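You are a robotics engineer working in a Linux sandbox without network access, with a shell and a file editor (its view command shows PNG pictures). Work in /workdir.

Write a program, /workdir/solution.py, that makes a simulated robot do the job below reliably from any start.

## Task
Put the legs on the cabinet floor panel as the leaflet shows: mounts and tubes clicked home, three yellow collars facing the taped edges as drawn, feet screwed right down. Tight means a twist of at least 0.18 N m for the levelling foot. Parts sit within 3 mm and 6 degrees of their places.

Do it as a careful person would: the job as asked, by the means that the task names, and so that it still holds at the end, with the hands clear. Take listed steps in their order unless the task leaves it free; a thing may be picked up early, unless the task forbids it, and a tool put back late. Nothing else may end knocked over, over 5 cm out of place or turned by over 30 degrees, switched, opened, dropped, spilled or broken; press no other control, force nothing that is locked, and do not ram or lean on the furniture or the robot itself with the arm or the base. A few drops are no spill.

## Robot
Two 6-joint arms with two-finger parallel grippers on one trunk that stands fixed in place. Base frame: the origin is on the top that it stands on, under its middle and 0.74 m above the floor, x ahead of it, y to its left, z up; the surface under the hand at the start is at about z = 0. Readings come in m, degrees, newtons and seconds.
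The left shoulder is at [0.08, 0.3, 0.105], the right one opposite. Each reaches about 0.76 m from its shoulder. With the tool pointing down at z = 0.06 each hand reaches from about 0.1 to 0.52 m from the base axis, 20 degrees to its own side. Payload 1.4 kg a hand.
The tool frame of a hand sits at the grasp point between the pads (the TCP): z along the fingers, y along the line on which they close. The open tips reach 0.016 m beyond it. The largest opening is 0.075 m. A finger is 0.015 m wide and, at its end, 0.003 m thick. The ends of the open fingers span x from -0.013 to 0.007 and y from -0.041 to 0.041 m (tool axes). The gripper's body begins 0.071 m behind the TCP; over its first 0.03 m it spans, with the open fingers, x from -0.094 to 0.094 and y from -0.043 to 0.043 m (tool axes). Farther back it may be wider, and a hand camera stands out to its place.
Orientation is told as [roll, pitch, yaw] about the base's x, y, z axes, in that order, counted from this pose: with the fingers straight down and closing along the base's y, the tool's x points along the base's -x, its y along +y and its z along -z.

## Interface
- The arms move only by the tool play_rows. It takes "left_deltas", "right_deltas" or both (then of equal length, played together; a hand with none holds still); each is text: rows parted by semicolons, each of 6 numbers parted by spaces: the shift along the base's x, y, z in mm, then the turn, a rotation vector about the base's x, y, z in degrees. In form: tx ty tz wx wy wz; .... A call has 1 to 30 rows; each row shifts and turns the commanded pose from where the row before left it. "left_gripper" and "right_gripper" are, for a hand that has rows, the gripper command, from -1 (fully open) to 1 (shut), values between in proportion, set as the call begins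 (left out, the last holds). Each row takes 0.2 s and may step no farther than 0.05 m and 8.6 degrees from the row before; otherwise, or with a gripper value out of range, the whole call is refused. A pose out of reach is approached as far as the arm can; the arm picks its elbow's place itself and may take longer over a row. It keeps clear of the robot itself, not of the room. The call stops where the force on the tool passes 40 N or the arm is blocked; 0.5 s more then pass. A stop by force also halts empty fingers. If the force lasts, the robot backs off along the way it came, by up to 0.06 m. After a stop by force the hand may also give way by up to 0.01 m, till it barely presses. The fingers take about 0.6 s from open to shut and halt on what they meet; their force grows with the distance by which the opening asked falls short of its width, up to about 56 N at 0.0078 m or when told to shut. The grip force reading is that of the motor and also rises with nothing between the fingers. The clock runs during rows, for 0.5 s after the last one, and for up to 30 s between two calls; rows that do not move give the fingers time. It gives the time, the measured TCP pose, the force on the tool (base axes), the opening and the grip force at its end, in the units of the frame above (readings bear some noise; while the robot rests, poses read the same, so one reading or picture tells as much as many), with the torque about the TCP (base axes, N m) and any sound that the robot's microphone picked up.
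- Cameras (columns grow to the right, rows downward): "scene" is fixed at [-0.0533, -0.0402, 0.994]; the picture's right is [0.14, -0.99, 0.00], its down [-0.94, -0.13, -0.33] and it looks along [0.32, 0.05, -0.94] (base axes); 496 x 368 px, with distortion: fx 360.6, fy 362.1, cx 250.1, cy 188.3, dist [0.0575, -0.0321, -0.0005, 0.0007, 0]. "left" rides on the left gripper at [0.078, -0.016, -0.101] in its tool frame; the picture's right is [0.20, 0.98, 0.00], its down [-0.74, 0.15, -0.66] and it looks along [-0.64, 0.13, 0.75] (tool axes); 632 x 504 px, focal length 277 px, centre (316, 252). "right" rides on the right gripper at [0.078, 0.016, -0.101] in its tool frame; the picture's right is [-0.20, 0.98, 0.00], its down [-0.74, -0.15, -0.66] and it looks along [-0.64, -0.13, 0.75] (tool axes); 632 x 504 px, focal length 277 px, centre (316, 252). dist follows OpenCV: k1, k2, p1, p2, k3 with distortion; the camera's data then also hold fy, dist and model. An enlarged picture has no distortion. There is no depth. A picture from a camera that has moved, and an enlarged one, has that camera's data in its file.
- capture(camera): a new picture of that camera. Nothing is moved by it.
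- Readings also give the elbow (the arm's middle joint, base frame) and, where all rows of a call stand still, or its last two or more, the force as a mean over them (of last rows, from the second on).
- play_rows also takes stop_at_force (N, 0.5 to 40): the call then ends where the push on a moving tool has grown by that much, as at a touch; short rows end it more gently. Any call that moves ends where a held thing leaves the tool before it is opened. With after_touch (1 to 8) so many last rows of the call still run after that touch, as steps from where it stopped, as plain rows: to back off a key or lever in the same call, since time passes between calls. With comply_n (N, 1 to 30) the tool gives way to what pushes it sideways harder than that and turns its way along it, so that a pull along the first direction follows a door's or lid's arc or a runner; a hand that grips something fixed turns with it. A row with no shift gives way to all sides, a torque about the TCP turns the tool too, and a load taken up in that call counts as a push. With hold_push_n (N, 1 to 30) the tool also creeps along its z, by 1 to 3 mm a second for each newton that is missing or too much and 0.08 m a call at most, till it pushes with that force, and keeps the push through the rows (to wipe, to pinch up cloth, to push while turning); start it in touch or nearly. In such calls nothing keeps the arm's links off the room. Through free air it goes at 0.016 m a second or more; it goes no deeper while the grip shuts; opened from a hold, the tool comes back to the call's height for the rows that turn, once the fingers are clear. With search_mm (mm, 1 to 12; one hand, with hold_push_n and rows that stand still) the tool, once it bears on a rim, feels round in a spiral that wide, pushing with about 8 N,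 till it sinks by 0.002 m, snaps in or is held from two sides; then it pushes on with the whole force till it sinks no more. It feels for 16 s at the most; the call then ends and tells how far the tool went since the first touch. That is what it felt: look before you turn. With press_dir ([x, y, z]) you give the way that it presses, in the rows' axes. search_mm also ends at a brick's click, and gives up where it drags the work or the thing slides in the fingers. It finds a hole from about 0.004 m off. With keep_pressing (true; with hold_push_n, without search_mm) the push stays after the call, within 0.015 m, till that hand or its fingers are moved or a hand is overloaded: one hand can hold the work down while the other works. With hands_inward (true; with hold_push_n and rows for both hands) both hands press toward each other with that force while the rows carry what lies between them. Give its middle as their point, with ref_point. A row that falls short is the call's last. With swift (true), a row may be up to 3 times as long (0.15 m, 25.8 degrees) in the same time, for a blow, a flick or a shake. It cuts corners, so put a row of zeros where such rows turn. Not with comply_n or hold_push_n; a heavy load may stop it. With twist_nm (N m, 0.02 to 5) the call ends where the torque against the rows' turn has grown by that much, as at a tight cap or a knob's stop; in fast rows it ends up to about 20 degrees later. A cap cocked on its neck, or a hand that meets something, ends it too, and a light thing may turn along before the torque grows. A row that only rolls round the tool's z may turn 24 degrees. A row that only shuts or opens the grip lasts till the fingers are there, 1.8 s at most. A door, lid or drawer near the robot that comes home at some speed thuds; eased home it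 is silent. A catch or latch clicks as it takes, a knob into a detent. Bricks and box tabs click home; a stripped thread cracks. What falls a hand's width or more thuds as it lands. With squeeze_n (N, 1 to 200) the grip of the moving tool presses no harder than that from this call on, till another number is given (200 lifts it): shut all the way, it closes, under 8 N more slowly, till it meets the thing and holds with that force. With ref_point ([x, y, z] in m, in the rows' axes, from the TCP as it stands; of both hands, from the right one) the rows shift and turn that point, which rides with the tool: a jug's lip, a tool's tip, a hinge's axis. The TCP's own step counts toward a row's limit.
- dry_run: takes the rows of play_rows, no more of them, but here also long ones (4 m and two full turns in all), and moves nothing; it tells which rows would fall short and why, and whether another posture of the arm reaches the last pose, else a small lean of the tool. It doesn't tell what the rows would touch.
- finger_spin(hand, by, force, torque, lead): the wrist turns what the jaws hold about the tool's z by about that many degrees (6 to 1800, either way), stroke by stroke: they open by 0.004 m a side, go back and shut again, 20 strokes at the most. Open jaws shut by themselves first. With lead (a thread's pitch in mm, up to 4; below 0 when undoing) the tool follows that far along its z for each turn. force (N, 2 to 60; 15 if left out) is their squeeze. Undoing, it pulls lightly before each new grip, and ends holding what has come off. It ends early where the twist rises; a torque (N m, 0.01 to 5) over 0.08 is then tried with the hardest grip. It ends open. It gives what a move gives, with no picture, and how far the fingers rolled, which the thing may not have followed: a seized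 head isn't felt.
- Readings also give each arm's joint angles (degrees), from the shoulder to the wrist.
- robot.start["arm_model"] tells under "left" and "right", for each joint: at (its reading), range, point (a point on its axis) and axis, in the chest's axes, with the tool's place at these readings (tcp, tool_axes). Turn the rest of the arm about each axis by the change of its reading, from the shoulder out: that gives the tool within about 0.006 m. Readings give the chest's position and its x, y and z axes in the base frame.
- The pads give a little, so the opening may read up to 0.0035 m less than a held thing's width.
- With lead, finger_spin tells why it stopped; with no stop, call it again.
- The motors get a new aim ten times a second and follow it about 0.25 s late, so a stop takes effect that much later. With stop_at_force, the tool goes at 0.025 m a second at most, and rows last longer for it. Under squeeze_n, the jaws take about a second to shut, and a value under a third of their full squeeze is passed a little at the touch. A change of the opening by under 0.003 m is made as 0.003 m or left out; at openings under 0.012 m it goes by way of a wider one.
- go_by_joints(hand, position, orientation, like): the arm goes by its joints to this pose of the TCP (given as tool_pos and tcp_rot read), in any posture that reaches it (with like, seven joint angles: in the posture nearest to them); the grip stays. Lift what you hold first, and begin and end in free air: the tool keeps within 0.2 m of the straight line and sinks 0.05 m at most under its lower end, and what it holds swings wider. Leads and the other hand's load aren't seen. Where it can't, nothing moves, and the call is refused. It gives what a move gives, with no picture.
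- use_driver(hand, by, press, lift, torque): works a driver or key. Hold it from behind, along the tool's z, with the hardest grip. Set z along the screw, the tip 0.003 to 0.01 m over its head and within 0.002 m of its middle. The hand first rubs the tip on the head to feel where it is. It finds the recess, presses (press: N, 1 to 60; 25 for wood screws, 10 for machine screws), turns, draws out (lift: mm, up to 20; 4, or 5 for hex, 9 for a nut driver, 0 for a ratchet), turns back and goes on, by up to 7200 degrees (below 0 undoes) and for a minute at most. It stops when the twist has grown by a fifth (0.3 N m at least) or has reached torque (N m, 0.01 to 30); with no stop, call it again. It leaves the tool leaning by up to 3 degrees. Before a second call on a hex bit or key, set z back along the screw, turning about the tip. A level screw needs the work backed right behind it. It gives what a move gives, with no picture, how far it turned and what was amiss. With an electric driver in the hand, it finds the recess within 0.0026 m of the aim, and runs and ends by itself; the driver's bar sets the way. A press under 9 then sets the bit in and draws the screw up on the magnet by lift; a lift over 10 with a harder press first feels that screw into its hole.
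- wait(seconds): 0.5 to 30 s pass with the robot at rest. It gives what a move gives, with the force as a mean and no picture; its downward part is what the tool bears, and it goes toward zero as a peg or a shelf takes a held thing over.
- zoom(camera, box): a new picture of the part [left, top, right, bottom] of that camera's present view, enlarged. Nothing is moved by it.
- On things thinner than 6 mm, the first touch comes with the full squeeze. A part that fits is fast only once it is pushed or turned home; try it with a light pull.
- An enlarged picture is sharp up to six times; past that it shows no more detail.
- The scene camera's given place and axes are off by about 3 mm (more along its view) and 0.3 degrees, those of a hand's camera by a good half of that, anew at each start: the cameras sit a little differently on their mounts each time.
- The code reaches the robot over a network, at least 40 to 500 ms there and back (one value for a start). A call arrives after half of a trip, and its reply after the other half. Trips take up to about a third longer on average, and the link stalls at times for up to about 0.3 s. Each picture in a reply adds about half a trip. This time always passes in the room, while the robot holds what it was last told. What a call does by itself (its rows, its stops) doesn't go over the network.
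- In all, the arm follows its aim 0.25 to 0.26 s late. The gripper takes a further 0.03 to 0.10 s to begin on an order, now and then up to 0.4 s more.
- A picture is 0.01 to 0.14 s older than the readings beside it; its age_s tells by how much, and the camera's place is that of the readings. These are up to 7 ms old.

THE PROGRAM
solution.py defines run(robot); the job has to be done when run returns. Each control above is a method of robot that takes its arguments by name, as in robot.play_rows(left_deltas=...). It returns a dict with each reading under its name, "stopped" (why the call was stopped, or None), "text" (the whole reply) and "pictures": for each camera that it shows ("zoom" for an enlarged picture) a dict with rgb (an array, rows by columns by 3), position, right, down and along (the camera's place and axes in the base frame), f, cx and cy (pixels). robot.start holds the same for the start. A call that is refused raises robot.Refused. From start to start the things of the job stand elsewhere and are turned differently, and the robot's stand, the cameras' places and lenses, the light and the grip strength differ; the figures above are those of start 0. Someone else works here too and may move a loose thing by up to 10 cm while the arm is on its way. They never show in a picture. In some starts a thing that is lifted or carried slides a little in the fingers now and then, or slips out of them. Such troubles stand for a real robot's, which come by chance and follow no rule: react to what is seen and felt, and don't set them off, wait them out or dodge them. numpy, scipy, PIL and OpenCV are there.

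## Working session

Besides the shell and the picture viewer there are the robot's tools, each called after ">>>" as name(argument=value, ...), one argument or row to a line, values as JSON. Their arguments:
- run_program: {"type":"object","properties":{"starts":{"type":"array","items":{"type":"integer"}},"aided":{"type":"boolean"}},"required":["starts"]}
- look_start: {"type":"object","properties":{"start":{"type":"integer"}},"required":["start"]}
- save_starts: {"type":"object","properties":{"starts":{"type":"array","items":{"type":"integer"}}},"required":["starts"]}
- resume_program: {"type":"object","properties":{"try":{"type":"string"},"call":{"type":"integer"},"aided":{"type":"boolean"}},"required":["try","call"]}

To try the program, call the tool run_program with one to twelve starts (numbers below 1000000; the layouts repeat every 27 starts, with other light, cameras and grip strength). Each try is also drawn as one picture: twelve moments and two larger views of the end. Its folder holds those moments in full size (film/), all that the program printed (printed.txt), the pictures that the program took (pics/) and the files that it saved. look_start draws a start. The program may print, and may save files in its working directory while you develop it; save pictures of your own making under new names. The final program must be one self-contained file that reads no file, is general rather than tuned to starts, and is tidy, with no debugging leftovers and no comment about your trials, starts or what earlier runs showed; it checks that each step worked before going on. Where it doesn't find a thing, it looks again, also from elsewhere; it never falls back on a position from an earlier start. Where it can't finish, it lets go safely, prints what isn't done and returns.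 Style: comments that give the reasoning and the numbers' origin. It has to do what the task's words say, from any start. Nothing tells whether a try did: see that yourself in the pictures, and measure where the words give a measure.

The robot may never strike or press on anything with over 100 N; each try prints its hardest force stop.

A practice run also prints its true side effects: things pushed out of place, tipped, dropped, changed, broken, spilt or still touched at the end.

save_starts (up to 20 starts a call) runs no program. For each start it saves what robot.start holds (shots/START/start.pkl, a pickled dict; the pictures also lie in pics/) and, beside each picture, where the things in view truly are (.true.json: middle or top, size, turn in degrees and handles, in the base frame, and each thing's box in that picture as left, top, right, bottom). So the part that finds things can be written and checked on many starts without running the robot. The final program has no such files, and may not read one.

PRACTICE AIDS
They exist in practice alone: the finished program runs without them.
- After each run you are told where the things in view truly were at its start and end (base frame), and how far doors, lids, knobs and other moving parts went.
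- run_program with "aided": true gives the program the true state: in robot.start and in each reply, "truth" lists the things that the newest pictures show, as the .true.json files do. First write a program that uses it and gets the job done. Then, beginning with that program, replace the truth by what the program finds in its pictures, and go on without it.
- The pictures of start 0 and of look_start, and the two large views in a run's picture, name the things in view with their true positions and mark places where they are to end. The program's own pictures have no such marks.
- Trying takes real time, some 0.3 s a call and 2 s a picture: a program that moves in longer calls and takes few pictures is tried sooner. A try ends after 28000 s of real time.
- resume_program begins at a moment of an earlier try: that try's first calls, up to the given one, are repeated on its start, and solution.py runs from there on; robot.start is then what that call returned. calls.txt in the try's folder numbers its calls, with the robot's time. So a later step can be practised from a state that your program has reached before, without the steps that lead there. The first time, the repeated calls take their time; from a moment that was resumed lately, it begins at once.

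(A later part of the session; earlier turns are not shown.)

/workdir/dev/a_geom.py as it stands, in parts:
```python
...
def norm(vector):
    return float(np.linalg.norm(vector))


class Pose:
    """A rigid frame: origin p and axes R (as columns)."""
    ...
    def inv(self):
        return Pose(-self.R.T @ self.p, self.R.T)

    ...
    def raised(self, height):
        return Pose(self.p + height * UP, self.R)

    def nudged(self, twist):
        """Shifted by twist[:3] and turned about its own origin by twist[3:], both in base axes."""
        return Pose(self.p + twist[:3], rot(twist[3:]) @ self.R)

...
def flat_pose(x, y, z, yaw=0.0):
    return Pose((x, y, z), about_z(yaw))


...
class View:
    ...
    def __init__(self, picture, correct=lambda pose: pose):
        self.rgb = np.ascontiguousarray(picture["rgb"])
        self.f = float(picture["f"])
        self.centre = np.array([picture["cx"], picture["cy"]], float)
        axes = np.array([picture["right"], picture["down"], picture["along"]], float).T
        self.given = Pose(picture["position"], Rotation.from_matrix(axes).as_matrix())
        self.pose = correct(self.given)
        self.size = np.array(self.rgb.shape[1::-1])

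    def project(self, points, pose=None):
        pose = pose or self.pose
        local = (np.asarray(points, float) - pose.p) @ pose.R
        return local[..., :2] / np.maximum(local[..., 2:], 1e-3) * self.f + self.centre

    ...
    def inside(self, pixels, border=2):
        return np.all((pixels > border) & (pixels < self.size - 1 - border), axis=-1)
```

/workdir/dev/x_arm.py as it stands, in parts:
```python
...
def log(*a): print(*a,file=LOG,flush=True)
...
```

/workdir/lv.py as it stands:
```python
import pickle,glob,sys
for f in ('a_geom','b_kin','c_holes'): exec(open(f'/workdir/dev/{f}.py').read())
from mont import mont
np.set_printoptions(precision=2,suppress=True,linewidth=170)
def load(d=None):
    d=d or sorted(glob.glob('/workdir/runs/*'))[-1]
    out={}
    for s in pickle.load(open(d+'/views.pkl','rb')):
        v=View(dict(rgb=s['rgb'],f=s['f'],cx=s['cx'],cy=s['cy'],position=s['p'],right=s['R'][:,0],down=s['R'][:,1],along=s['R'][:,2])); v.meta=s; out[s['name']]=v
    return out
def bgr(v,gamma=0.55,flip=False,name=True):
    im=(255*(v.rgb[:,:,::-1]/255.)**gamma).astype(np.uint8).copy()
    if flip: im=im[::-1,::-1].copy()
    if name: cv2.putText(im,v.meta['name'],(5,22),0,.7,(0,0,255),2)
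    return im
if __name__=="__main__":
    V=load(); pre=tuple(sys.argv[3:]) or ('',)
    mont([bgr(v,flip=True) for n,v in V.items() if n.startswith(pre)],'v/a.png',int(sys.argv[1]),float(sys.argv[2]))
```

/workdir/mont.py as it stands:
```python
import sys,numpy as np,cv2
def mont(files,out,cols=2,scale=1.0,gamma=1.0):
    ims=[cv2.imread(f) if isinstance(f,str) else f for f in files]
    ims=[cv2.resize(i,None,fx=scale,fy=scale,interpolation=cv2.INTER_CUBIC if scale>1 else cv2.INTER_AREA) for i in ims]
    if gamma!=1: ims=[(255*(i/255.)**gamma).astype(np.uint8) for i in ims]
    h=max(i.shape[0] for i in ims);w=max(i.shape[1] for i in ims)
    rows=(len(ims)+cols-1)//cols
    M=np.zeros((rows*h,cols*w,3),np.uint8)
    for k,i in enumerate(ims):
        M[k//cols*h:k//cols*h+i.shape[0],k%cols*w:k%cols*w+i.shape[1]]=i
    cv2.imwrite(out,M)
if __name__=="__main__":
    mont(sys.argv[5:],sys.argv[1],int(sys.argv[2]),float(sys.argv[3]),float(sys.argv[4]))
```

```bash
cd /workdir; D=$(ls -d runs/* | tail -1); cat $D/log.txt; python3 lv.py 4 0.7
```

```text
cal left [1.46 0.34 0.22 0.18 0.55 0.44] [0.59 1.1  0.84]
cal right [0.16 0.34 0.33 0.28 0.55 0.53] [0.28 0.57 0.07]
   settle 3 [-0.54  0.46  0.41 -0.08 -0.12 -0.13]
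   settle 1 [-0.57  0.74  0.08  0.18  0.33  0.08]
at t 100.1 p [292.57 245.26  34.92] az/lean/roll [ 8.92 -0.3  -0.23] F [-0.4 -0.4  0.4] T [ 0.02 -0.01 -0.02] gap 0.0619 0.1
shut t 101.6 p [291.76 245.83  33.7 ] az/lean/roll [ 9.06  0.2  -0.04] F [-0.4 -0.2  0.9] T [ 0.02  0.02 -0.02] gap 0.0422 55.9
up t 103.2 p [292.87 245.51  81.11] az/lean/roll [ 8.98  0.35 -0.02] F [-0.6 -1.  -1. ] T [-0.02 -0.01  0.03] gap 0.0422 56.2
   settle 4 [ 0.19 -0.09  0.94  0.01 -0.05  0.06]
   settle 4 [-0.11 -0.05 -0.11  0.11  0.13 -0.02]
ready t 116.9 p [203.46 152.45  54.81] az/lean/roll [-0.92  0.07 -0.15] F [ 1.2 -2.7  0.5] T [0.05 0.05 0.  ] gap 0.0422 56.4
0 t 117.7 p [203.92 152.22  54.37] az/lean/roll [-0.92  0.06 -0.16] F [-1.2  0.2  1.6] T [0.07 0.06 0.03] gap 0.0422 55.8
1 t 118.5 p [203.76 152.18  53.41] az/lean/roll [-0.92 -0.04 -0.27] F [-0.1  1.6  0.2] T [0.01 0.02 0.01] gap 0.0422 56.1
2 t 119.2 p [203.69 151.98  52.2 ] az/lean/roll [-0.9  -0.05 -0.27] F [ 0.8  0.2 -0.3] T [0.01 0.04 0.01] gap 0.0422 56.0
3 t 120.0 p [203.69 152.06  51.4 ] az/lean/roll [-0.87 -0.14 -0.28] F [ 1.3 -0.5  0.6] T [-0.03  0.02  0.  ] gap 0.0422 56.0
4 t 120.8 p [202.96 152.21  49.92] az/lean/roll [-1.   -0.03 -0.3 ] F [ 1.9 -0.9  1.8] T [ 0.03  0.07 -0.04] gap 0.0422 56.2
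5 t 121.6 p [202.51 152.54  48.91] az/lean/roll [-1.07 -0.03 -0.2 ] F [0.5 0.6 1.5] T [0.03 0.05 0.  ] gap 0.0422 55.7
6 t 122.4 p [202.51 152.54  47.52] az/lean/roll [-1.08 -0.12 -0.31] F [-0.4 -0.1 -0.2] T [ 0.05 -0.01  0.01] gap 0.0422 55.7
7 t 123.2 p [202.25 152.63  45.74] az/lean/roll [-1.08 -0.13 -0.21] F [ 0.6 -0.2 -0.5] T [0.   0.05 0.01] gap 0.0422 56.3
8 t 124.0 p [202.65 152.96  43.65] az/lean/roll [-1.   -0.04 -0.21] F [-0.3  0.9  0.6] T [0.01 0.05 0.  ] gap 0.0422 56.0
9 t 124.8 p [202.67 152.96  43.35] az/lean/roll [-1.   -0.14 -0.21] F [-0.6 -0.2  2.1] T [ 0.03  0.05 -0.02] gap 0.0422 56.2
10 t 125.6 p [202.66 152.85  43.25] az/lean/roll [-1.   -0.14 -0.21] F [-0.9  0.2  4.8] T [ 0.1  -0.01 -0.01] gap 0.0422 56.1
11 t 126.4 p [202.68 152.95  43.35] az/lean/roll [-1.   -0.14 -0.21] F [-0.4  1.3  3.7] T [0.04 0.05 0.  ] gap 0.0422 55.7
12 t 127.2 p [202.66 152.95  43.15] az/lean/roll [-1.   -0.04 -0.21] F [0.1 0.3 6.2] T [ 0.06 -0.01  0.02] gap 0.0422 56.0
13 t 128.0 p [202.57 152.75  43.05] az/lean/roll [-1.   -0.04 -0.21] F [-0.6  1.1  7.9] T [ 0.19  0.06 -0.02] gap 0.0422 56.4
14 t 128.8 p [202.67 152.95  43.05] az/lean/roll [-1.05 -0.03 -0.21] F [-0.7  1.1  8.4] T [0.11 0.   0.02] gap 0.0422 56.1
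15 t 129.6 p [202.57 152.94  42.95] az/lean/roll [-1.05 -0.03 -0.21] F [0.4 0.1 9.7] T [ 0.13  0.   -0.03] gap 0.0422 56.4
16 t 130.3 p [202.56 152.93  42.85] az/lean/roll [-1.04 -0.03 -0.21] F [ 0.7 -0.1 13. ] T [ 0.15  0.03 -0.02] gap 0.0422 55.4
17 t 131.3 p [202.7  152.87  42.75] az/lean/roll [-1.09 -0.03 -0.21] F [-0.2  0.8 14.3] T [0.21 0.06 0.06] gap 0.0422 55.7
18 t 132.1 p [202.67 152.86  42.75] az/lean/roll [-1.07 -0.03 -0.21] F [-0.5  1.  14.8] T [ 0.21 -0.01  0.  ] gap 0.0422 55.9
19 t 132.9 p [202.67 152.86  42.65] az/lean/roll [-1.07 -0.03 -0.21] F [ 0.3  1.  16.5] T [ 0.16 -0.04  0.03] gap 0.0422 55.6
20 t 133.7 p [202.6  152.65  42.55] az/lean/roll [-1.1  -0.04 -0.21] F [ 0.3  1.1 18.6] T [ 0.16 -0.02  0.03] gap 0.0422 55.7
21 t 134.5 p [202.45 152.53  42.53] az/lean/roll [-1.1  -0.05 -0.18] F [ 1.4  1.2 19.4] T [ 0.19 -0.02  0.02] gap 0.0422 56.1
   ! heard : snap
push t 137.2 p [200.77 154.15  39.15] az/lean/roll [-1.1   0.44  0.12] F [ 1.9  1.2 29.7] T [ 0.71 -0.06  0.02] gap 0.0422 55.6
open t 138.2 p [202.96 147.63  36.95] az/lean/roll [-1.16 -0.2  -1.64] F [ 0.8 -0.1 27.8] T [ 0.89  0.01 -0.06] gap 0.0619 0.0
   settle 3 [ 0.61 -0.3   0.47  0.11 -0.15 -0.11]
   settle 3 [ 0.32  0.54  0.59  0.2  -0.14 -0.11]
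at t 152.3 p [285.68 343.46  34.41] az/lean/roll [-13.89 -15.91  -0.23] F [0.1 0.  0. ] T [ 0.    0.03 -0.01] gap 0.0619 0.0
shut t 153.9 p [285.63 343.44  34.11] az/lean/roll [-14.01 -15.91  -0.25] F [ 0.3  0.1 -0.3] T [0.01 0.02 0.01] gap 0.0422 56.5
up t 155.5 p [285.22 343.39  81.82] az/lean/roll [-14.   -15.91   0.07] F [-0.4 -1.3 -1.3] T [ 0.   -0.03 -0.01] gap 0.0422 55.9
   settle 2 [-0.11 -0.09  0.72  0.01  0.18 -0.08]
   settle 3 [-0.12  0.17 -0.22  0.    0.04 -0.02]
ready t 166.8 p [376.27 -35.32  55.33] az/lean/roll [ -0.99 -15.95  -0.25] F [-0.6  0.2  0.4] T [0.03 0.04 0.04] gap 0.0422 55.7
0 t 167.6 p [376.07 -35.41  53.28] az/lean/roll [ -1.02 -16.04  -0.34] F [ 1.3 -1.3  0.3] T [0.02 0.02 0.05] gap 0.0422 55.8
1 t 168.4 p [376.77 -36.11  52.37] az/lean/roll [ -1.09 -16.05  -0.35] F [-0.5  0.   0.6] T [-0.01  0.05  0.01] gap 0.0422 55.7
2 t 169.2 p [376.86 -36.    52.22] az/lean/roll [ -0.99 -16.14  -0.35] F [ 1.3 -1.4  1.9] T [0.04 0.06 0.  ] gap 0.0422 56.0
3 t 169.9 p [376.87 -35.9   52.17] az/lean/roll [ -0.99 -16.05  -0.35] F [ 0.9 -1.6  3.7] T [0.1  0.1  0.03] gap 0.0422 55.8
4 t 170.8 p [376.86 -35.77  52.22] az/lean/roll [ -1.01 -16.32  -0.64] F [ 3.8 -4.3  4.8] T [ 0.16  0.11 -0.02] gap 0.0422 55.4
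5 t 171.5 p [376.61 -35.87  51.92] az/lean/roll [ -1.05 -16.21  -0.54] F [ 1.1 -1.3  4.5] T [0.08 0.07 0.  ] gap 0.0422 56.0
6 t 172.4 p [376.57 -35.57  51.52] az/lean/roll [ -0.97 -16.41  -0.74] F [-3.7  4.1  1.5] T [-0.02  0.02  0.01] gap 0.0422 55.3
7 t 173.2 p [376.26 -35.89  51.52] az/lean/roll [ -1.04 -16.41  -0.74] F [-2.2  2.2  2.8] T [0.08 0.04 0.02] gap 0.0422 55.5
8 t 174.0 p [376.37 -35.88  51.42] az/lean/roll [ -1.04 -16.41  -0.74] F [-0.3  0.5  5.6] T [ 0.18  0.16 -0.01] gap 0.0422 55.6
9 t 174.8 p [376.37 -35.88  51.32] az/lean/roll [ -1.04 -16.41  -0.74] F [0.  0.4 5.5] T [0.12 0.1  0.02] gap 0.0422 55.7
10 t 175.6 p [376.34 -35.47  51.62] az/lean/roll [ -1.04 -16.7   -1.04] F [ 0.5 -0.3  6.4] T [0.16 0.19 0.03] gap 0.0422 55.9
11 t 176.4 p [376.64 -35.46  51.63] az/lean/roll [ -1.04 -16.7   -1.04] F [ 0.7 -0.1  6.3] T [0.12 0.12 0.02] gap 0.0422 56.8
12 t 177.2 p [376.46 -35.55  51.63] az/lean/roll [ -1.07 -16.79  -1.14] F [ 1.7 -1.4  7.5] T [0.14 0.21 0.03] gap 0.0422 56.0
13 t 177.9 p [376.55 -35.46  51.28] az/lean/roll [ -1.01 -16.7   -1.05] F [-2.3  2.4  7.9] T [0.17 0.15 0.03] gap 0.0422 55.8
14 t 178.7 p [376.17 -35.55  51.63] az/lean/roll [ -1.11 -16.98  -1.24] F [0.5 0.8 7.9] T [ 0.17  0.23 -0.01] gap 0.0422 55.1
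15 t 179.5 p [376.08 -35.75  51.33] az/lean/roll [ -1.14 -16.98  -1.34] F [ 1.  -2.  10.3] T [0.23 0.22 0.02] gap 0.0422 56.1
16 t 180.3 p [376.27 -35.54  51.13] az/lean/roll [ -1.1  -16.88  -1.24] F [-0.2  1.2  8.9] T [0.21 0.21 0.02] gap 0.0422 55.9
17 t 181.1 p [376.17 -35.75  51.13] az/lean/roll [ -1.07 -17.07  -1.44] F [-3.5  2.9  8.8] T [0.19 0.21 0.02] gap 0.0422 55.9
18 t 181.9 p [376.33 -35.38  51.23] az/lean/roll [ -1.13 -17.1   -1.42] F [ 0.1 -1.1 10.8] T [0.24 0.22 0.01] gap 0.0422 55.7
19 t 182.7 p [376.5  -35.3   51.24] az/lean/roll [ -1.18 -17.09  -1.43] F [ 0.8 -1.4 11. ] T [0.24 0.25 0.05] gap 0.0422 55.8
20 t 183.5 p [376.22 -35.18  51.13] az/lean/roll [ -1.13 -17.1   -1.42] F [ 0.8 -0.5 11.2] T [0.26 0.24 0.04] gap 0.0422 56.6
21 t 184.2 p [376.12 -35.28  51.03] az/lean/roll [ -1.13 -17.1   -1.42] F [-0.2 -0.7 11.8] T [0.26 0.25 0.01] gap 0.0422 56.3
push t 186.9 p [376.5  -35.24  48.84] az/lean/roll [ -2.05 -18.52  -2.62] F [-4.5  3.6 24.5] T [0.43 0.13 0.09] gap 0.0422 56.1
   ! stopped : stopped in row 1 (left hand): the force on the tool passed its limit at 40 N (the readings are from after the stop); the commanded pose is now the measured one
   ! stops so far : 1, the hardest at 40 N
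   ! stopped in row 1 (left hand) : the force on the tool passed its limit at 40 N (the readings are from after the stop); the commanded pose is now the measured one
open t 187.8 p [373.57 -34.86  47.09] az/lean/roll [ -2.2  -18.05  -2.14] F [ 4.9 -4.   0.5] T [ 0.02  0.11 -0.06] gap 0.052 0.1
   ! stops so far : 1, the hardest at 40 N
```

View /workdir/v/a.png

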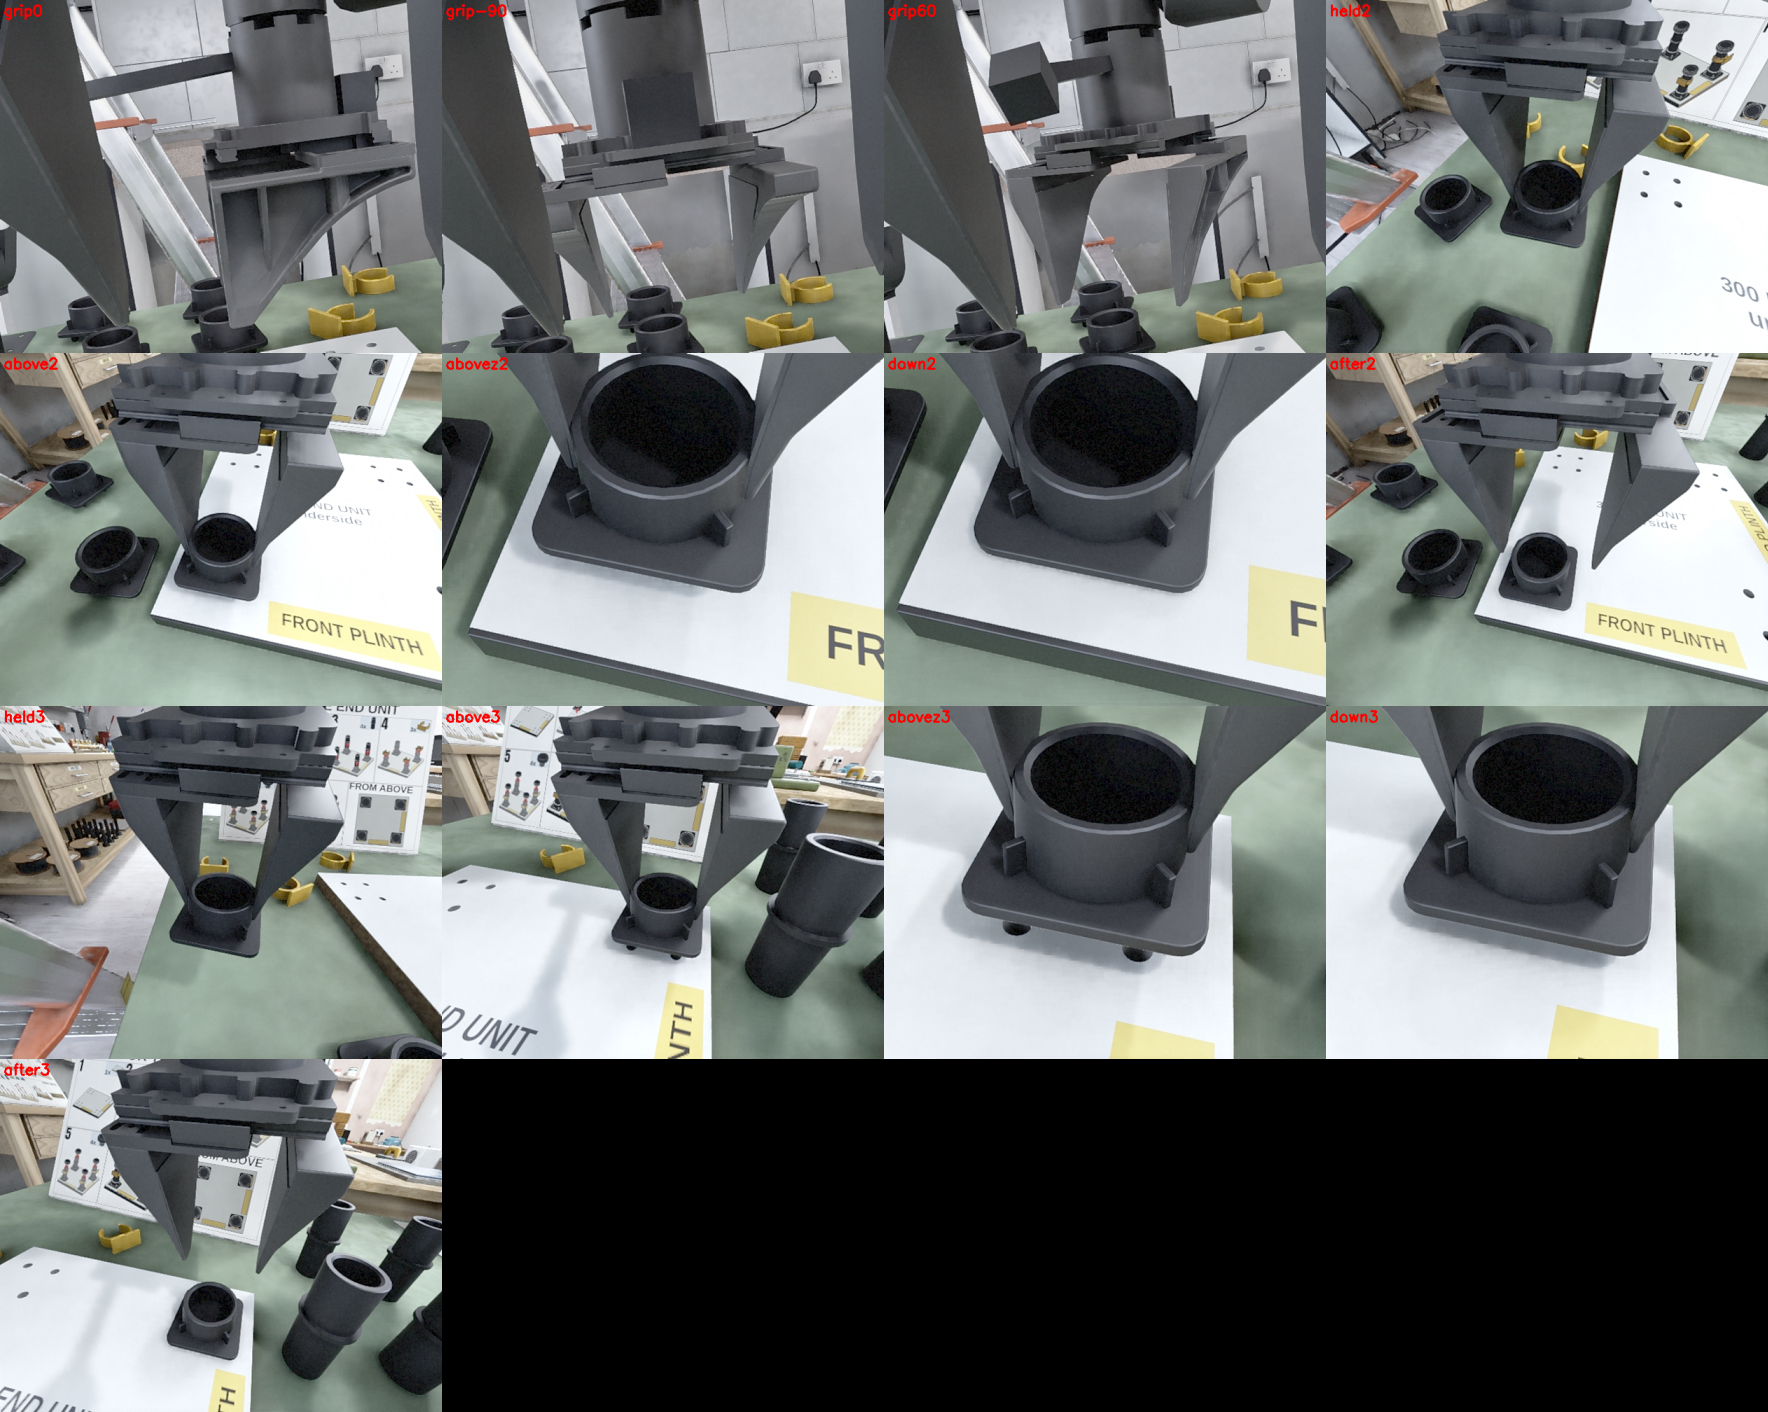

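```bash
cd /workdir; cat > dev/d_fit.py <<'EOF'


def prism(outline, z0, z1):
    """Corners (m) of an upright convex solid; the arguments are in mm."""
    outline = np.asarray(outline, float)
    return np.vstack([np.c_[outline, np.full(len(outline), z)] for z in (z0, z1)]) / 1000


def circle(radius, x=0.0, y=0.0, start=0.0, end=360.0, count=36):
    angles = np.radians(np.linspace(start, end, count, endpoint=end - start < 360))
    return np.c_[x + radius * np.cos(angles), y + radius * np.sin(angles)]


def rectangle(x0, x1, y0, y1):
    return np.array([[x0, y0], [x1, y0], [x1, y1], [x0, y1]], float)


def lathe(*profile, x=0.0, y=0.0):
    """A convex turned solid from (radius, z) pairs in mm."""
    return np.vstack([np.c_[circle(radius, x, y), np.full(36, z)] for radius, z in profile]) / 1000


def hull_of(pixels):
    """Indices of a point set's outline, clockwise in the picture."""
    return cv2.convexHull(pixels.astype(np.float32), returnPoints=False)[:, 0]


def cover(view, solids, grow=0):
    """Mask of the pixels that convex solids (corners in the base frame) cover."""
    mask = np.zeros(view.rgb.shape[:2], np.uint8)
    for solid in solids:
        depth = (solid - view.pose.p) @ view.pose.R[:, 2]
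        if depth.max() > 0.02:
            pixels = np.clip(view.project(solid[depth > 0.01]), -20000, 20000)
            cv2.fillConvexPoly(mask, np.round(pixels[hull_of(pixels)] * 8).astype(np.int32), 1, shift=3)
    return cv2.dilate(mask, np.ones((2 * grow + 1,) * 2)) if grow else mask


def outline(view, solids, pose, spacing=0.002):
    """Points (in the part's frame) along its silhouette, with their outward normals in the picture."""
    points, normals, hulls = [], [], []
    for solid in solids:
        pixels = view.project(pose(solid))
        order = hull_of(pixels)
        corners, pixels = solid[order], pixels[order]
        hulls.append(pixels)
        steps, sides = np.roll(corners, -1, 0) - corners, np.roll(pixels, -1, 0) - pixels
        run = np.r_[0, np.cumsum(np.linalg.norm(sides, axis=1))]
        stride = spacing * view.f / max((pose.p - view.pose.p) @ view.pose.R[:, 2], 0.03)
        at = np.arange(stride / 2, run[-1], stride)
        k = np.searchsorted(run, at, side="right") - 1
        length = (run[k + 1] - run[k])[:, None]
        points.append(corners[k] + steps[k] * (at - run[k])[:, None] / length)
        normals.append(sides[k][:, ::-1] * [1, -1] / length)
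    points, normals = np.vstack(points), np.vstack(normals)
    # A point is on the silhouette if the spot just outside it belongs to none of the solids.
    beyond, free = view.project(pose(points)) + 1.5 * normals, np.ones(len(points), bool)
    for pixels in hulls:
        outward = (np.roll(pixels, -1, 0) - pixels)[:, ::-1] * [1, -1]
        free &= (beyond @ outward.T > (pixels * outward).sum(1)).any(1)
    return points[free], normals[free]


def sample(image, pixels):
    grid = pixels.astype(np.float32).reshape(-1, pixels.shape[-2], 2)
    return cv2.remap(image, grid, None, cv2.INTER_LINEAR, borderMode=cv2.BORDER_REPLICATE).reshape(pixels.shape[:-1])


def shade(view, colour):
    """A picture in which a thing of this colour is higher than what surrounds it.

    Logarithms make the edges equally strong in light and in shadow."""
    if colour not in view.shades:
        red, green, blue = np.log(cv2.GaussianBlur(view.rgb.astype(np.float32), (0, 0), 0.7) + 12).transpose(2, 0, 1)
        view.shades[colour] = {"black": -green, "white": (red + blue) / 2, "yellow": red - blue}[colour]
    return view.shades[colour]


def find_edges(view, colour, pixels, normals, reach):
    """Along each normal, the offset (pixels) of the best fall in shade, and the fall's height."""
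    offsets = np.arange(-reach - 1.0, reach + 1.5, 0.5)
    line = sample(shade(view, colour), pixels[:, None] + offsets[:, None] * normals[:, None])
    # The place is taken from plain brightness: in logarithms it would lean to the dark side.
    fall = line[:, :-4] - line[:, 4:]
    k = (fall * np.exp(-(offsets[2:-2] / (1.5 * reach)) ** 2)).argmax(1)
    rows = np.arange(len(k))[:, None]
    near = np.clip(k[:, None] + np.arange(-2, 7), 0, len(offsets) - 1)
    plain = line[rows, near] if colour == "yellow" else np.exp(line[rows, near] * (-1 if colour == "black" else 1))
    slope = np.abs(np.diff(plain, axis=1)) ** 2 + 1e-9
    middles = (offsets[near[:, 1:]] + offsets[near[:, :-1]]) / 2
    return (slope * middles).sum(1) / slope.sum(1), fall[rows[:, 0], k]
EOF
sed -i 's/        self.size = np.array(self.rgb.shape\[1::-1\])/&\n        self.shades = {}/' dev/a_geom.py
sed -i "s/('a_geom','b_kin','c_holes')/('a_geom','b_kin','c_holes','d_fit')/" lv.py
cat > t8.py <<'EOF'
exec(open('lv.py').read().split('if __name__')[0])
V=load('runs/005_start0');V.update(load('runs/006_start0'))
def rsq(h,r): return np.vstack([circle(r,sx*(h-r),sy*(h-r),a,a+90,6) for sx,sy,a in((1,1,0),(-1,1,90),(-1,-1,180),(1,-1,270))])
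def tube(d): return [lathe((d[4],0),(d[0],1.5),(d[0],103.4),(d[0]-.6,104)),lathe((d[1]-.5,d[2]),(d[1],d[2]+.5),(d[1],d[3]-.5),(d[1]-.5,d[3]))]
def foot(d): return [lathe((d[0]-1,d[1]),(d[0],d[1]+1),(d[0],d[5]),(d[2],41)),lathe((d[4],0),(d[3],2),(d[3],d[1]))]
def mount(d): return [np.vstack([prism(rsq(d[0],d[1]),d[2]+.4,d[3]-.5),prism(rsq(d[0]-.5,d[1]),d[2],d[3])]),lathe((d[4],d[3]),(d[4],34.4),(d[4]-.6,35))]+[lathe((2.8,0),(3.8,1.5),(3.8,d[2]),x=x,y=y) for x in(-16,16) for y in(-16,16)]
def collar(d):
    a=np.linspace(-d[3],d[3],13)+180
    return [prism(np.vstack([circle(d[0],0,0,a[i],a[i+1],4),circle(d[1],0,0,a[i],a[i+1],2)]),0,d[2]) for i in range(12)]+[prism(rectangle(-d[5],-d[4],-d[6],d[6]),0,d[7]),prism(rectangle(-d[4],-d[0]+1,-4,4),0,d[2])]
def overlay(v,sol,P,sc=1):
    im=bgr(v,name=False); pts,n=outline(v,sol,P,.001)
    for u in v.project(P(pts)): cv2.circle(im,(int(u[0]*8),int(u[1]*8)),6,(0,0,255),-1,cv2.LINE_AA,3)
    return im[::-1,::-1]
def fitdims(model,d0,views,P0,colour,yaw=False,free=None):
    d=np.array(d0,float); nv=len(views); x=np.zeros(3+6*nv)
    pose=lambda x,i:P0[i].nudged(np.r_[x[0],x[1],0,0,0,x[2]]+x[3+6*i:9+6*i])
    for reach in (22,16,10,6,4,3,3):
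        obs=[]
        for i,v in enumerate(views):
            sol=model(d); P=pose(x,i); pts,n=outline(v,sol,P,.001); u=v.project(P(pts)); off,h=find_edges(v,colour,u,n,reach); ok=(h>.15)&v.inside(u,5)
            allv=np.vstack(sol); w=1/(np.linalg.norm(pts[:,None]-allv,axis=2)+1e-4)
            # each sample follows its hull edge's two corners
            sid=np.concatenate([[k]*len(s) for k,s in enumerate(sol)]); E=[]
            for k,s in enumerate(sol):
                o=hull_of(v.project(P(s)))+np.where(sid==k)[0][0]; E.append(np.c_[o,np.roll(o,-1)])
            E=np.vstack(E);A=allv[E[:,0]];B=allv[E[:,1]]-A
            t=np.clip(((pts[:,None]-A)*B).sum(2)/(B*B).sum(1),0,1); e=np.linalg.norm(pts[:,None]-A-t[...,None]*B,axis=2).argmin(1); t=t[np.arange(len(e)),e]
            obs.append((E[e][ok],t[ok,None],n[ok],(u+off[:,None]*n)[ok]))
        def res(z):
            allv=np.vstack(model(z[:len(d)])); xx=z[len(d):]
            return np.concatenate([((v.project(pose(xx,i)(allv[E[:,0]]*(1-t)+allv[E[:,1]]*t))-tg)*n).sum(1) for i,(v,(E,t,n,tg)) in enumerate(zip(views,obs))]+[(z[:len(d)]-d0)/(1 if reach<12 else .05),(xx[3:].reshape(-1,6)/([.0002]*3+[.0005]*3)).ravel(),[xx[2]*(1 if yaw else 1000)]])
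        f=least_squares(res,np.r_[d,x],loss='cauchy',f_scale=max(1,reach/4),x_scale=np.r_[[1]*len(d),[.001]*len(x)]); d=f.x[:len(d)];x=f.x[len(d):]
    print(model.__name__,d,x[:2]*1000,np.degrees(x[2]),np.median(np.abs(f.fun)))
    return [overlay(v,model(d),pose(x,i)) for i,v in enumerate(views)]
ims=[]
def P(v,yaw=0,off=0): T=v.meta['T']; return flat_pose(*T['centre'][:2],0,T['yaw']+yaw)*Pose((off,0,0))
vs=[V[f'tube{i}'] for i in range(4)]; ims+=fitdims(tube,[17,21,58,62,16],vs,[P(v) for v in vs],'black')[1:3]
vs=[V[f'foot{i}'] for i in (0,1,3)]; ims+=fitdims(foot,[26.5,26,25,12,11,39],vs,[P(v) for v in vs],'black')[1:3]
vs=[V['mount3'],V['after2'],V['after3']]; ims+=fitdims(mount,[29,7,9,13,21.5],vs,[P(vs[0]),flat_pose(.2036,.1525,.009,-1),flat_pose(.3764,-.0345,.010,-1)],'black',True)[:1]
vs=[V[f'collar{i}'] for i in (0,1,3)]; ims+=fitdims(collar,[21,17.7,14,130,25,28.5,20,24],vs,[P(v,90,.005) for v in vs],'yellow',True)
mont(ims,'v/a.png',4,.75)
EOF
python3 t8.py
```

```text
tube [18.35 21.43 59.84 65.64 16.  ] [4.76 0.59] 0.004497611511537633 0.32889934008189137
foot [27.04 26.71 25.67 13.01 11.26 38.77] [-0.36  1.15] 0.002616620180676117 0.469279344699593
mount [28.99  6.99  8.8  13.01 22.49] [-0.27  0.38] -0.2294581957492896 0.12146953160782824
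collar [ 22.27  18.6   14.69 142.41  27.53  31.11  19.96  23.94] [3.53 1.48] -0.45325971227025424 0.3850031922326105
```

View /workdir/v/a.png

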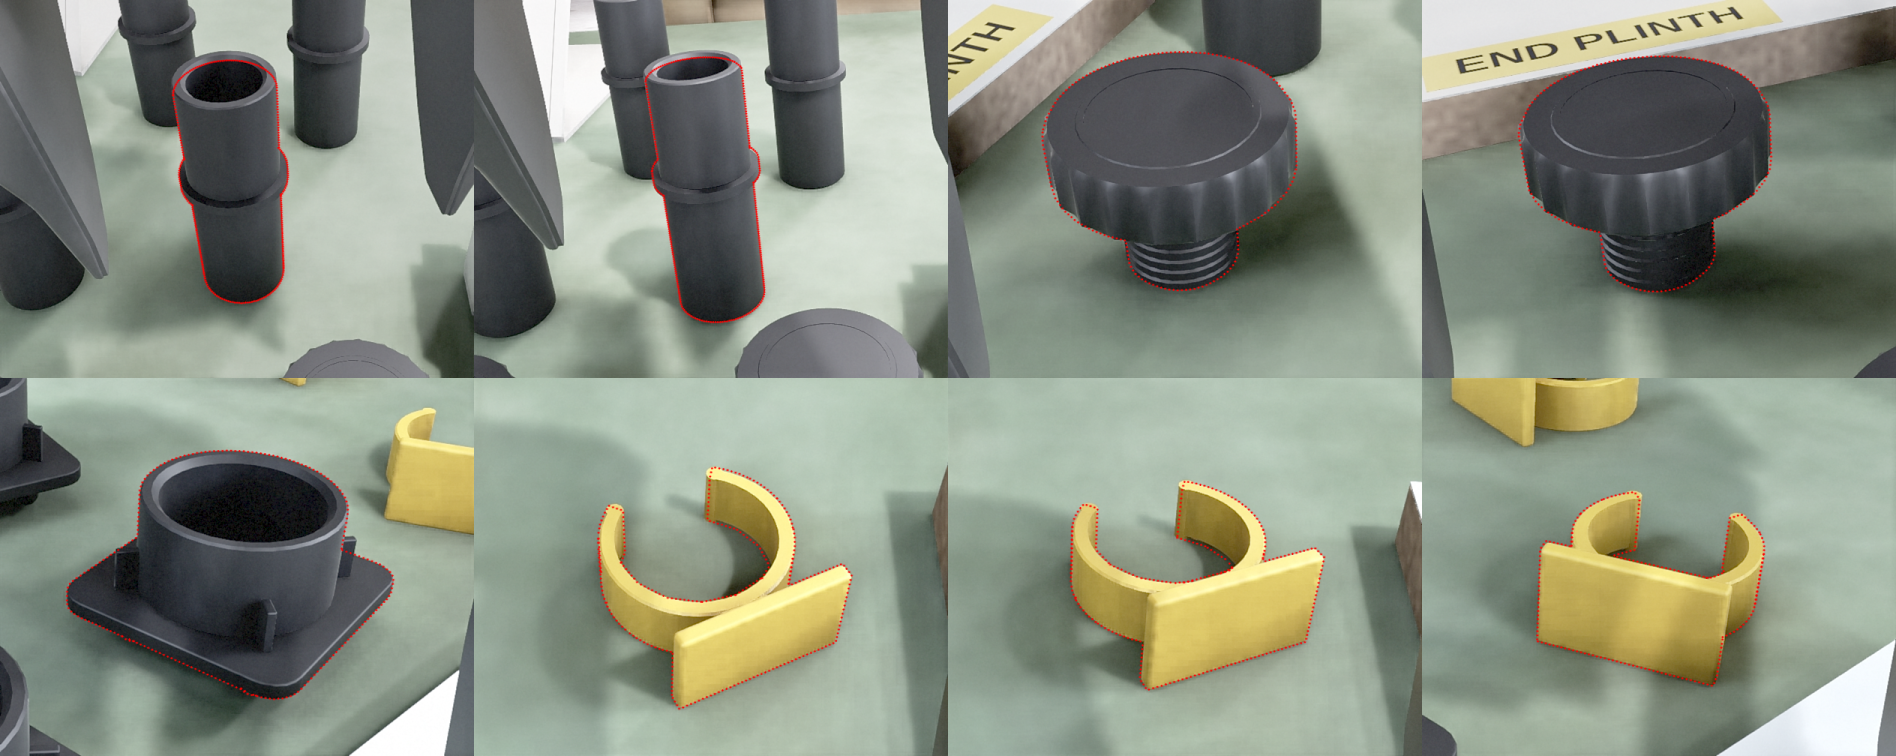

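```bash
cd /workdir; cat > t9.py <<'EOF'
src=open('t8.py').read().split('ims=[]\ndef P(')[0]
exec(src.replace("[xx[2]*(1 if yaw else 1000)]","[xx[2]*(1 if yaw else 1000)],xx[:2]*1000*max(reach-3,0)"))
def P(v,yaw=0,off=0): T=v.meta['T']; return flat_pose(*T['centre'][:2],0,T['yaw']+yaw)*Pose((off,0,0))
vs=[V[f'tube{i}'] for i in range(4)]; ims=fitdims(tube,[18,21,58,62,17],vs,[P(v) for v in vs],'black')[1:2]
def finger(gap,s):
    g=gap/2
    pts=[[(6,0,16),(-6,0,16),(6,3,16),(-6,3,16),(9,0,-20),(-22,0,-20),(9,10,-20),(-22,10,-20)],
         [(9,0,-20),(-22,0,-20),(9,10,-20),(-22,10,-20),(12,0,-56),(-42,0,-48),(12,26,-56),(-42,18,-48)],
         [(12,0,-56),(-42,0,-48),(12,26,-56),(-42,18,-48),(12,0,-71),(-68,0,-71),(12,26,-71),(-68,26,-71),(-68,0,-62),(-68,26,-62)]]
    return [(np.array(p,float)+[0,g,0])*[s,-s,1]/1000 for p in pts]
for n in ('grip0','grip-90','grip60'):
    v=V[n];T=Pose(*v.meta['tool']); im=bgr(v,name=False)
    if n=='grip0':
        for x in range(-60,61,20): cv2.polylines(im,[v.project(T(np.array([[x,-41,20],[x,-41,-140]])/1000)).astype(np.int32)],0,(0,0,255) if x else (0,255,0),1)
        for z in range(-140,21,20): cv2.polylines(im,[v.project(T(np.array([[-60,-41,z],[60,-41,z]])/1000)).astype(np.int32)],0,(0,0,255) if z else (0,255,0),1)
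    if n=='grip-90':
        for x in range(-60,61,20): cv2.polylines(im,[v.project(T(np.array([[-10,x,20],[-10,x,-140]])/1000)).astype(np.int32)],0,(0,0,255) if x else (0,255,0),1)
        for z in range(-140,21,20): cv2.polylines(im,[v.project(T(np.array([[-10,-60,z],[-10,60,z]])/1000)).astype(np.int32)],0,(0,0,255) if z else (0,255,0),1)
    ims.append(im[::-1,::-1])
mont(ims[:3],'v/a.png',3,1.0)
EOF
python3 t9.py
```

```text
tube [18.4  21.49 59.76 65.62 17.2 ] [2.85 0.65] 0.002835749111533014 0.3148991893754552
```

View /workdir/v/a.png

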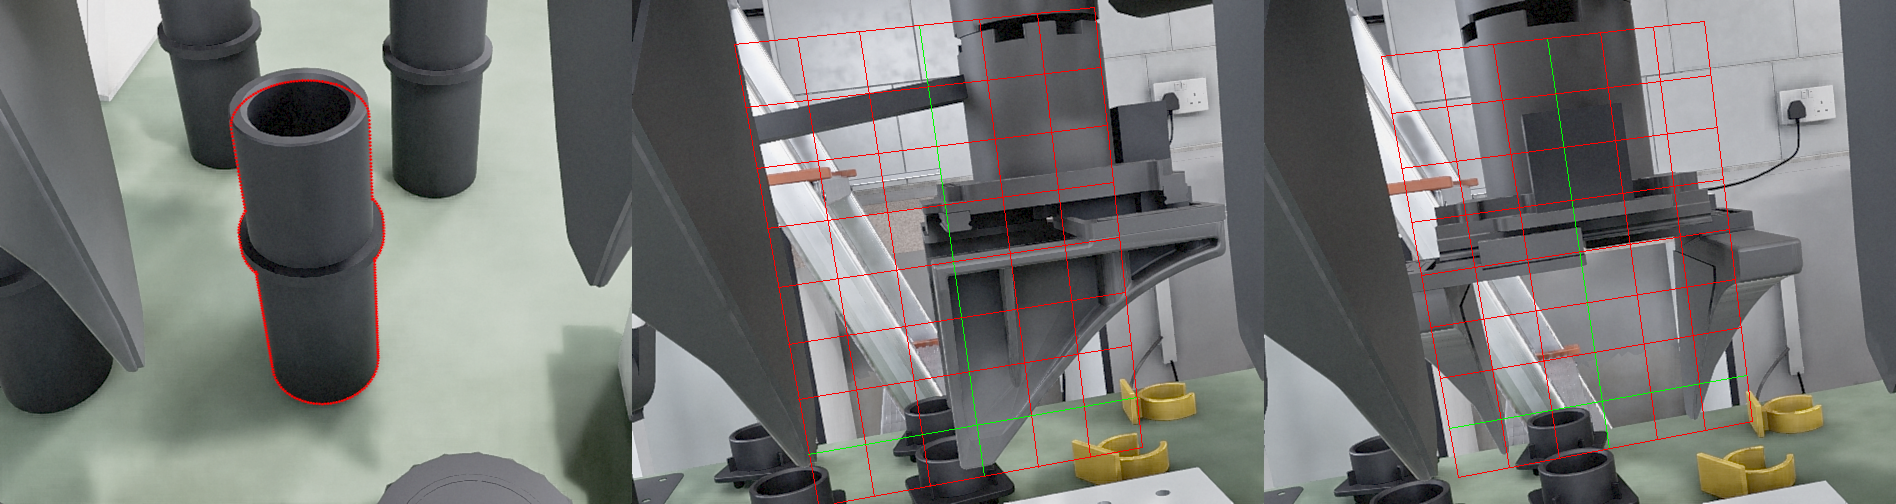

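```bash
cd /workdir; cat > t9.py <<'EOF'
src=open('t8.py').read().split('ims=[]\ndef P(')[0]
exec(src.replace("[xx[2]*(1 if yaw else 1000)]","[xx[2]*(1 if yaw else 1000)],xx[:2]*1000*max(reach-3,0)"))
def P(v,yaw=0,off=0): T=v.meta['T']; return flat_pose(*T['centre'][:2],0,T['yaw']+yaw)*Pose((off,0,0))
def tube(d): return [lathe((d[0]-1,d[4]),(d[0],d[4]+1),(d[0],d[5]-.6),(d[0]-.6,d[5])),lathe((d[1]-.5,d[2]),(d[1],d[2]+.5),(d[1],d[3]-.5),(d[1]-.5,d[3]))]
vs=[V[f'tube{i}'] for i in range(4)]; ims=fitdims(tube,[18,21,60,65,2,108],vs,[P(v) for v in vs],'black')[1:3]
def finger(gap,s):
    g=gap/2
    pts=[[(6,0,16),(-6,0,16),(6,3,16),(-6,3,16),(9,0,-30),(-42,0,-30),(9,12,-30),(-42,12,-30)],
         [(9,0,-30),(-42,0,-30),(9,12,-30),(-42,12,-30),(10,0,-58),(-90,0,-54),(10,30,-58),(-90,30,-54),(10,0,-72),(-90,0,-72),(10,30,-72),(-90,30,-72)]]
    return [(np.array(p,float)+[0,g,0])*[1,s,1]/1000 for p in pts]
for n,gap in (('after3',52),('abovez2',42.2),('held2',42.2),('tube2',75)):
    v=V[n]; im=bgr(v,name=False); sg=1 if n!='tube2' else -1
    cam=Pose((.078,-.016*sg,-.101),Rotation.from_matrix(np.array([[.2*sg,.98,0],[-.74,.15*sg,-.66],[-.64,.13*sg,.75]]).T).as_matrix()); T=v.pose*cam.inv()
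    for s in finger(gap,1)+finger(gap,-1)+[prism(rectangle(-92,10,-43,43),-101,-71)]:
        u=v.project(T(s)); cv2.polylines(im,[u[hull_of(u)].astype(np.int32)],1,(0,0,255),1)
    ims.append(im[::-1,::-1])
mont(ims,'v/a.png',3,.85)
EOF
python3 t9.py
```

```text
tube [ 17.78  20.74  59.71  64.8    3.64 105.79] [-2.84 -0.89] -0.003889125292107924 0.19751735280485372
```

View /workdir/v/a.png

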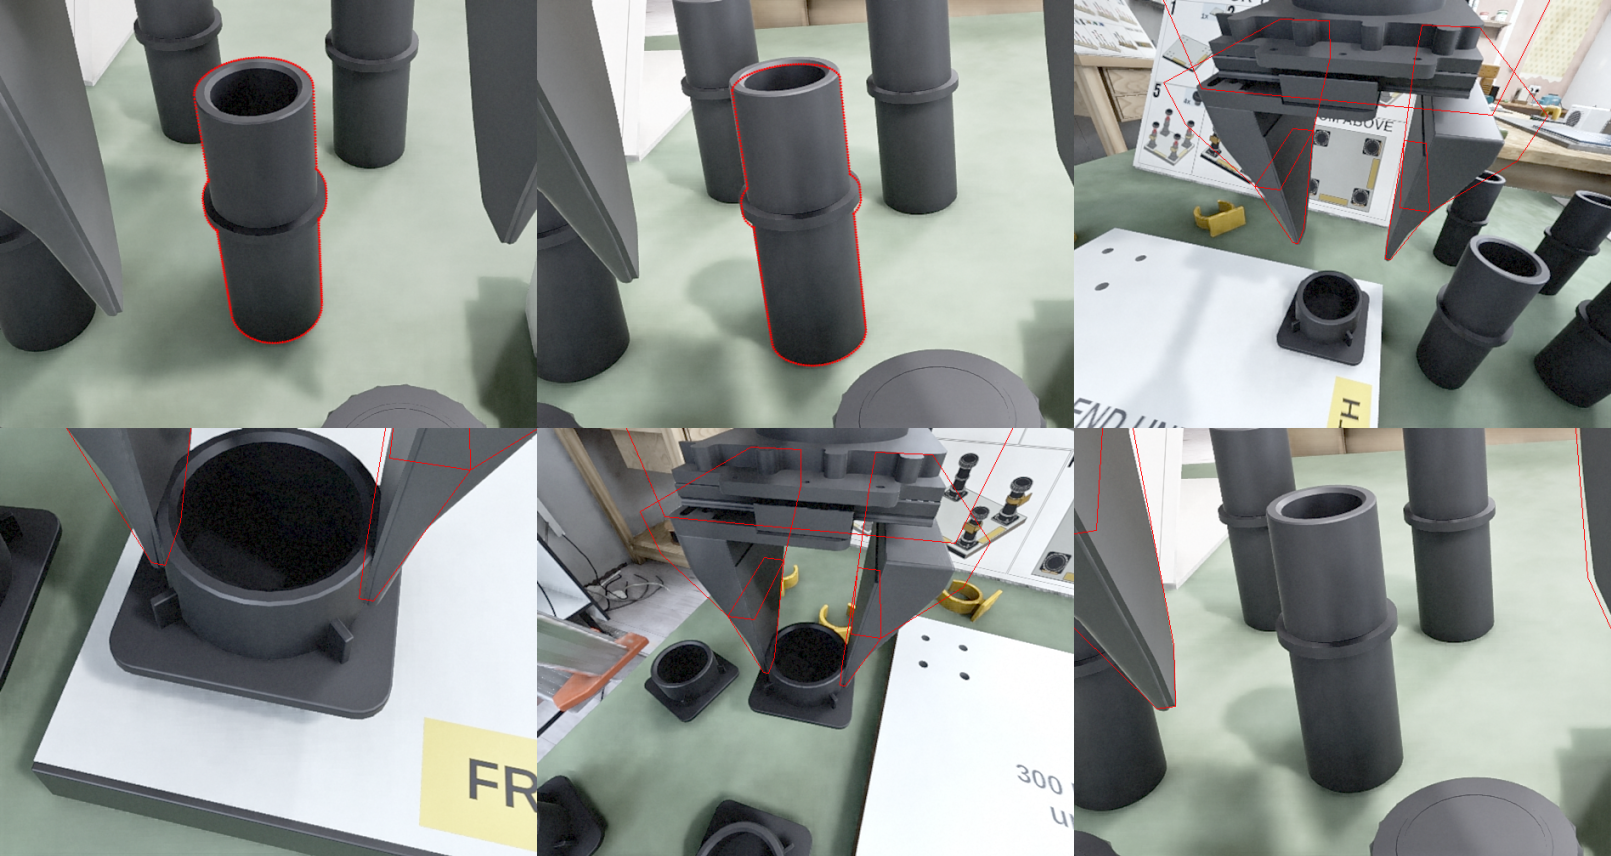

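```bash
cd /workdir; cat > t9.py <<'EOF'
src=open('t8.py').read().split('ims=[]\ndef P(')[0]
exec(src.replace("[.0002]*3+[.0005]*3","[.002]*3+[.002]*3").replace("print(model.__name__,","print(x[3:].reshape(-1,6)*([1000]*3+[57]*3),"))
def P(v,yaw=0,off=0): T=v.meta['T']; return flat_pose(*T['centre'][:2],0,T['yaw']+yaw)*Pose((off,0,0))
def tube(d): return [lathe((d[0]-1,0),(d[0],1),(d[0],103.4),(d[0]-.6,104)),lathe((d[1]-.5,d[2]),(d[1],d[2]+.5),(d[1],d[3]-.5),(d[1]-.5,d[3]))]
vs=[V[f'tube{i}'] for i in range(4)]; ims=fitdims(tube,[18,21,58,63],vs,[P(v).raised(.003) for v in vs],'black')
mont(ims,'v/a.png',4,.6)
EOF
python3 t9.py
```

```text
[[-0.92 -1.41 -4.64 -0.38  0.59 -0.  ]
 [ 0.91 -0.72 -4.56 -0.27  0.74 -0.01]
 [ 5.73  0.64 -8.07  0.06 -0.05 -0.01]
 [-0.69  1.97 -4.01 -0.8   0.49  0.01]] [18.21 21.25 56.66 62.18] [0.18 0.64] -0.002497782965038466 0.18534332059801426
```

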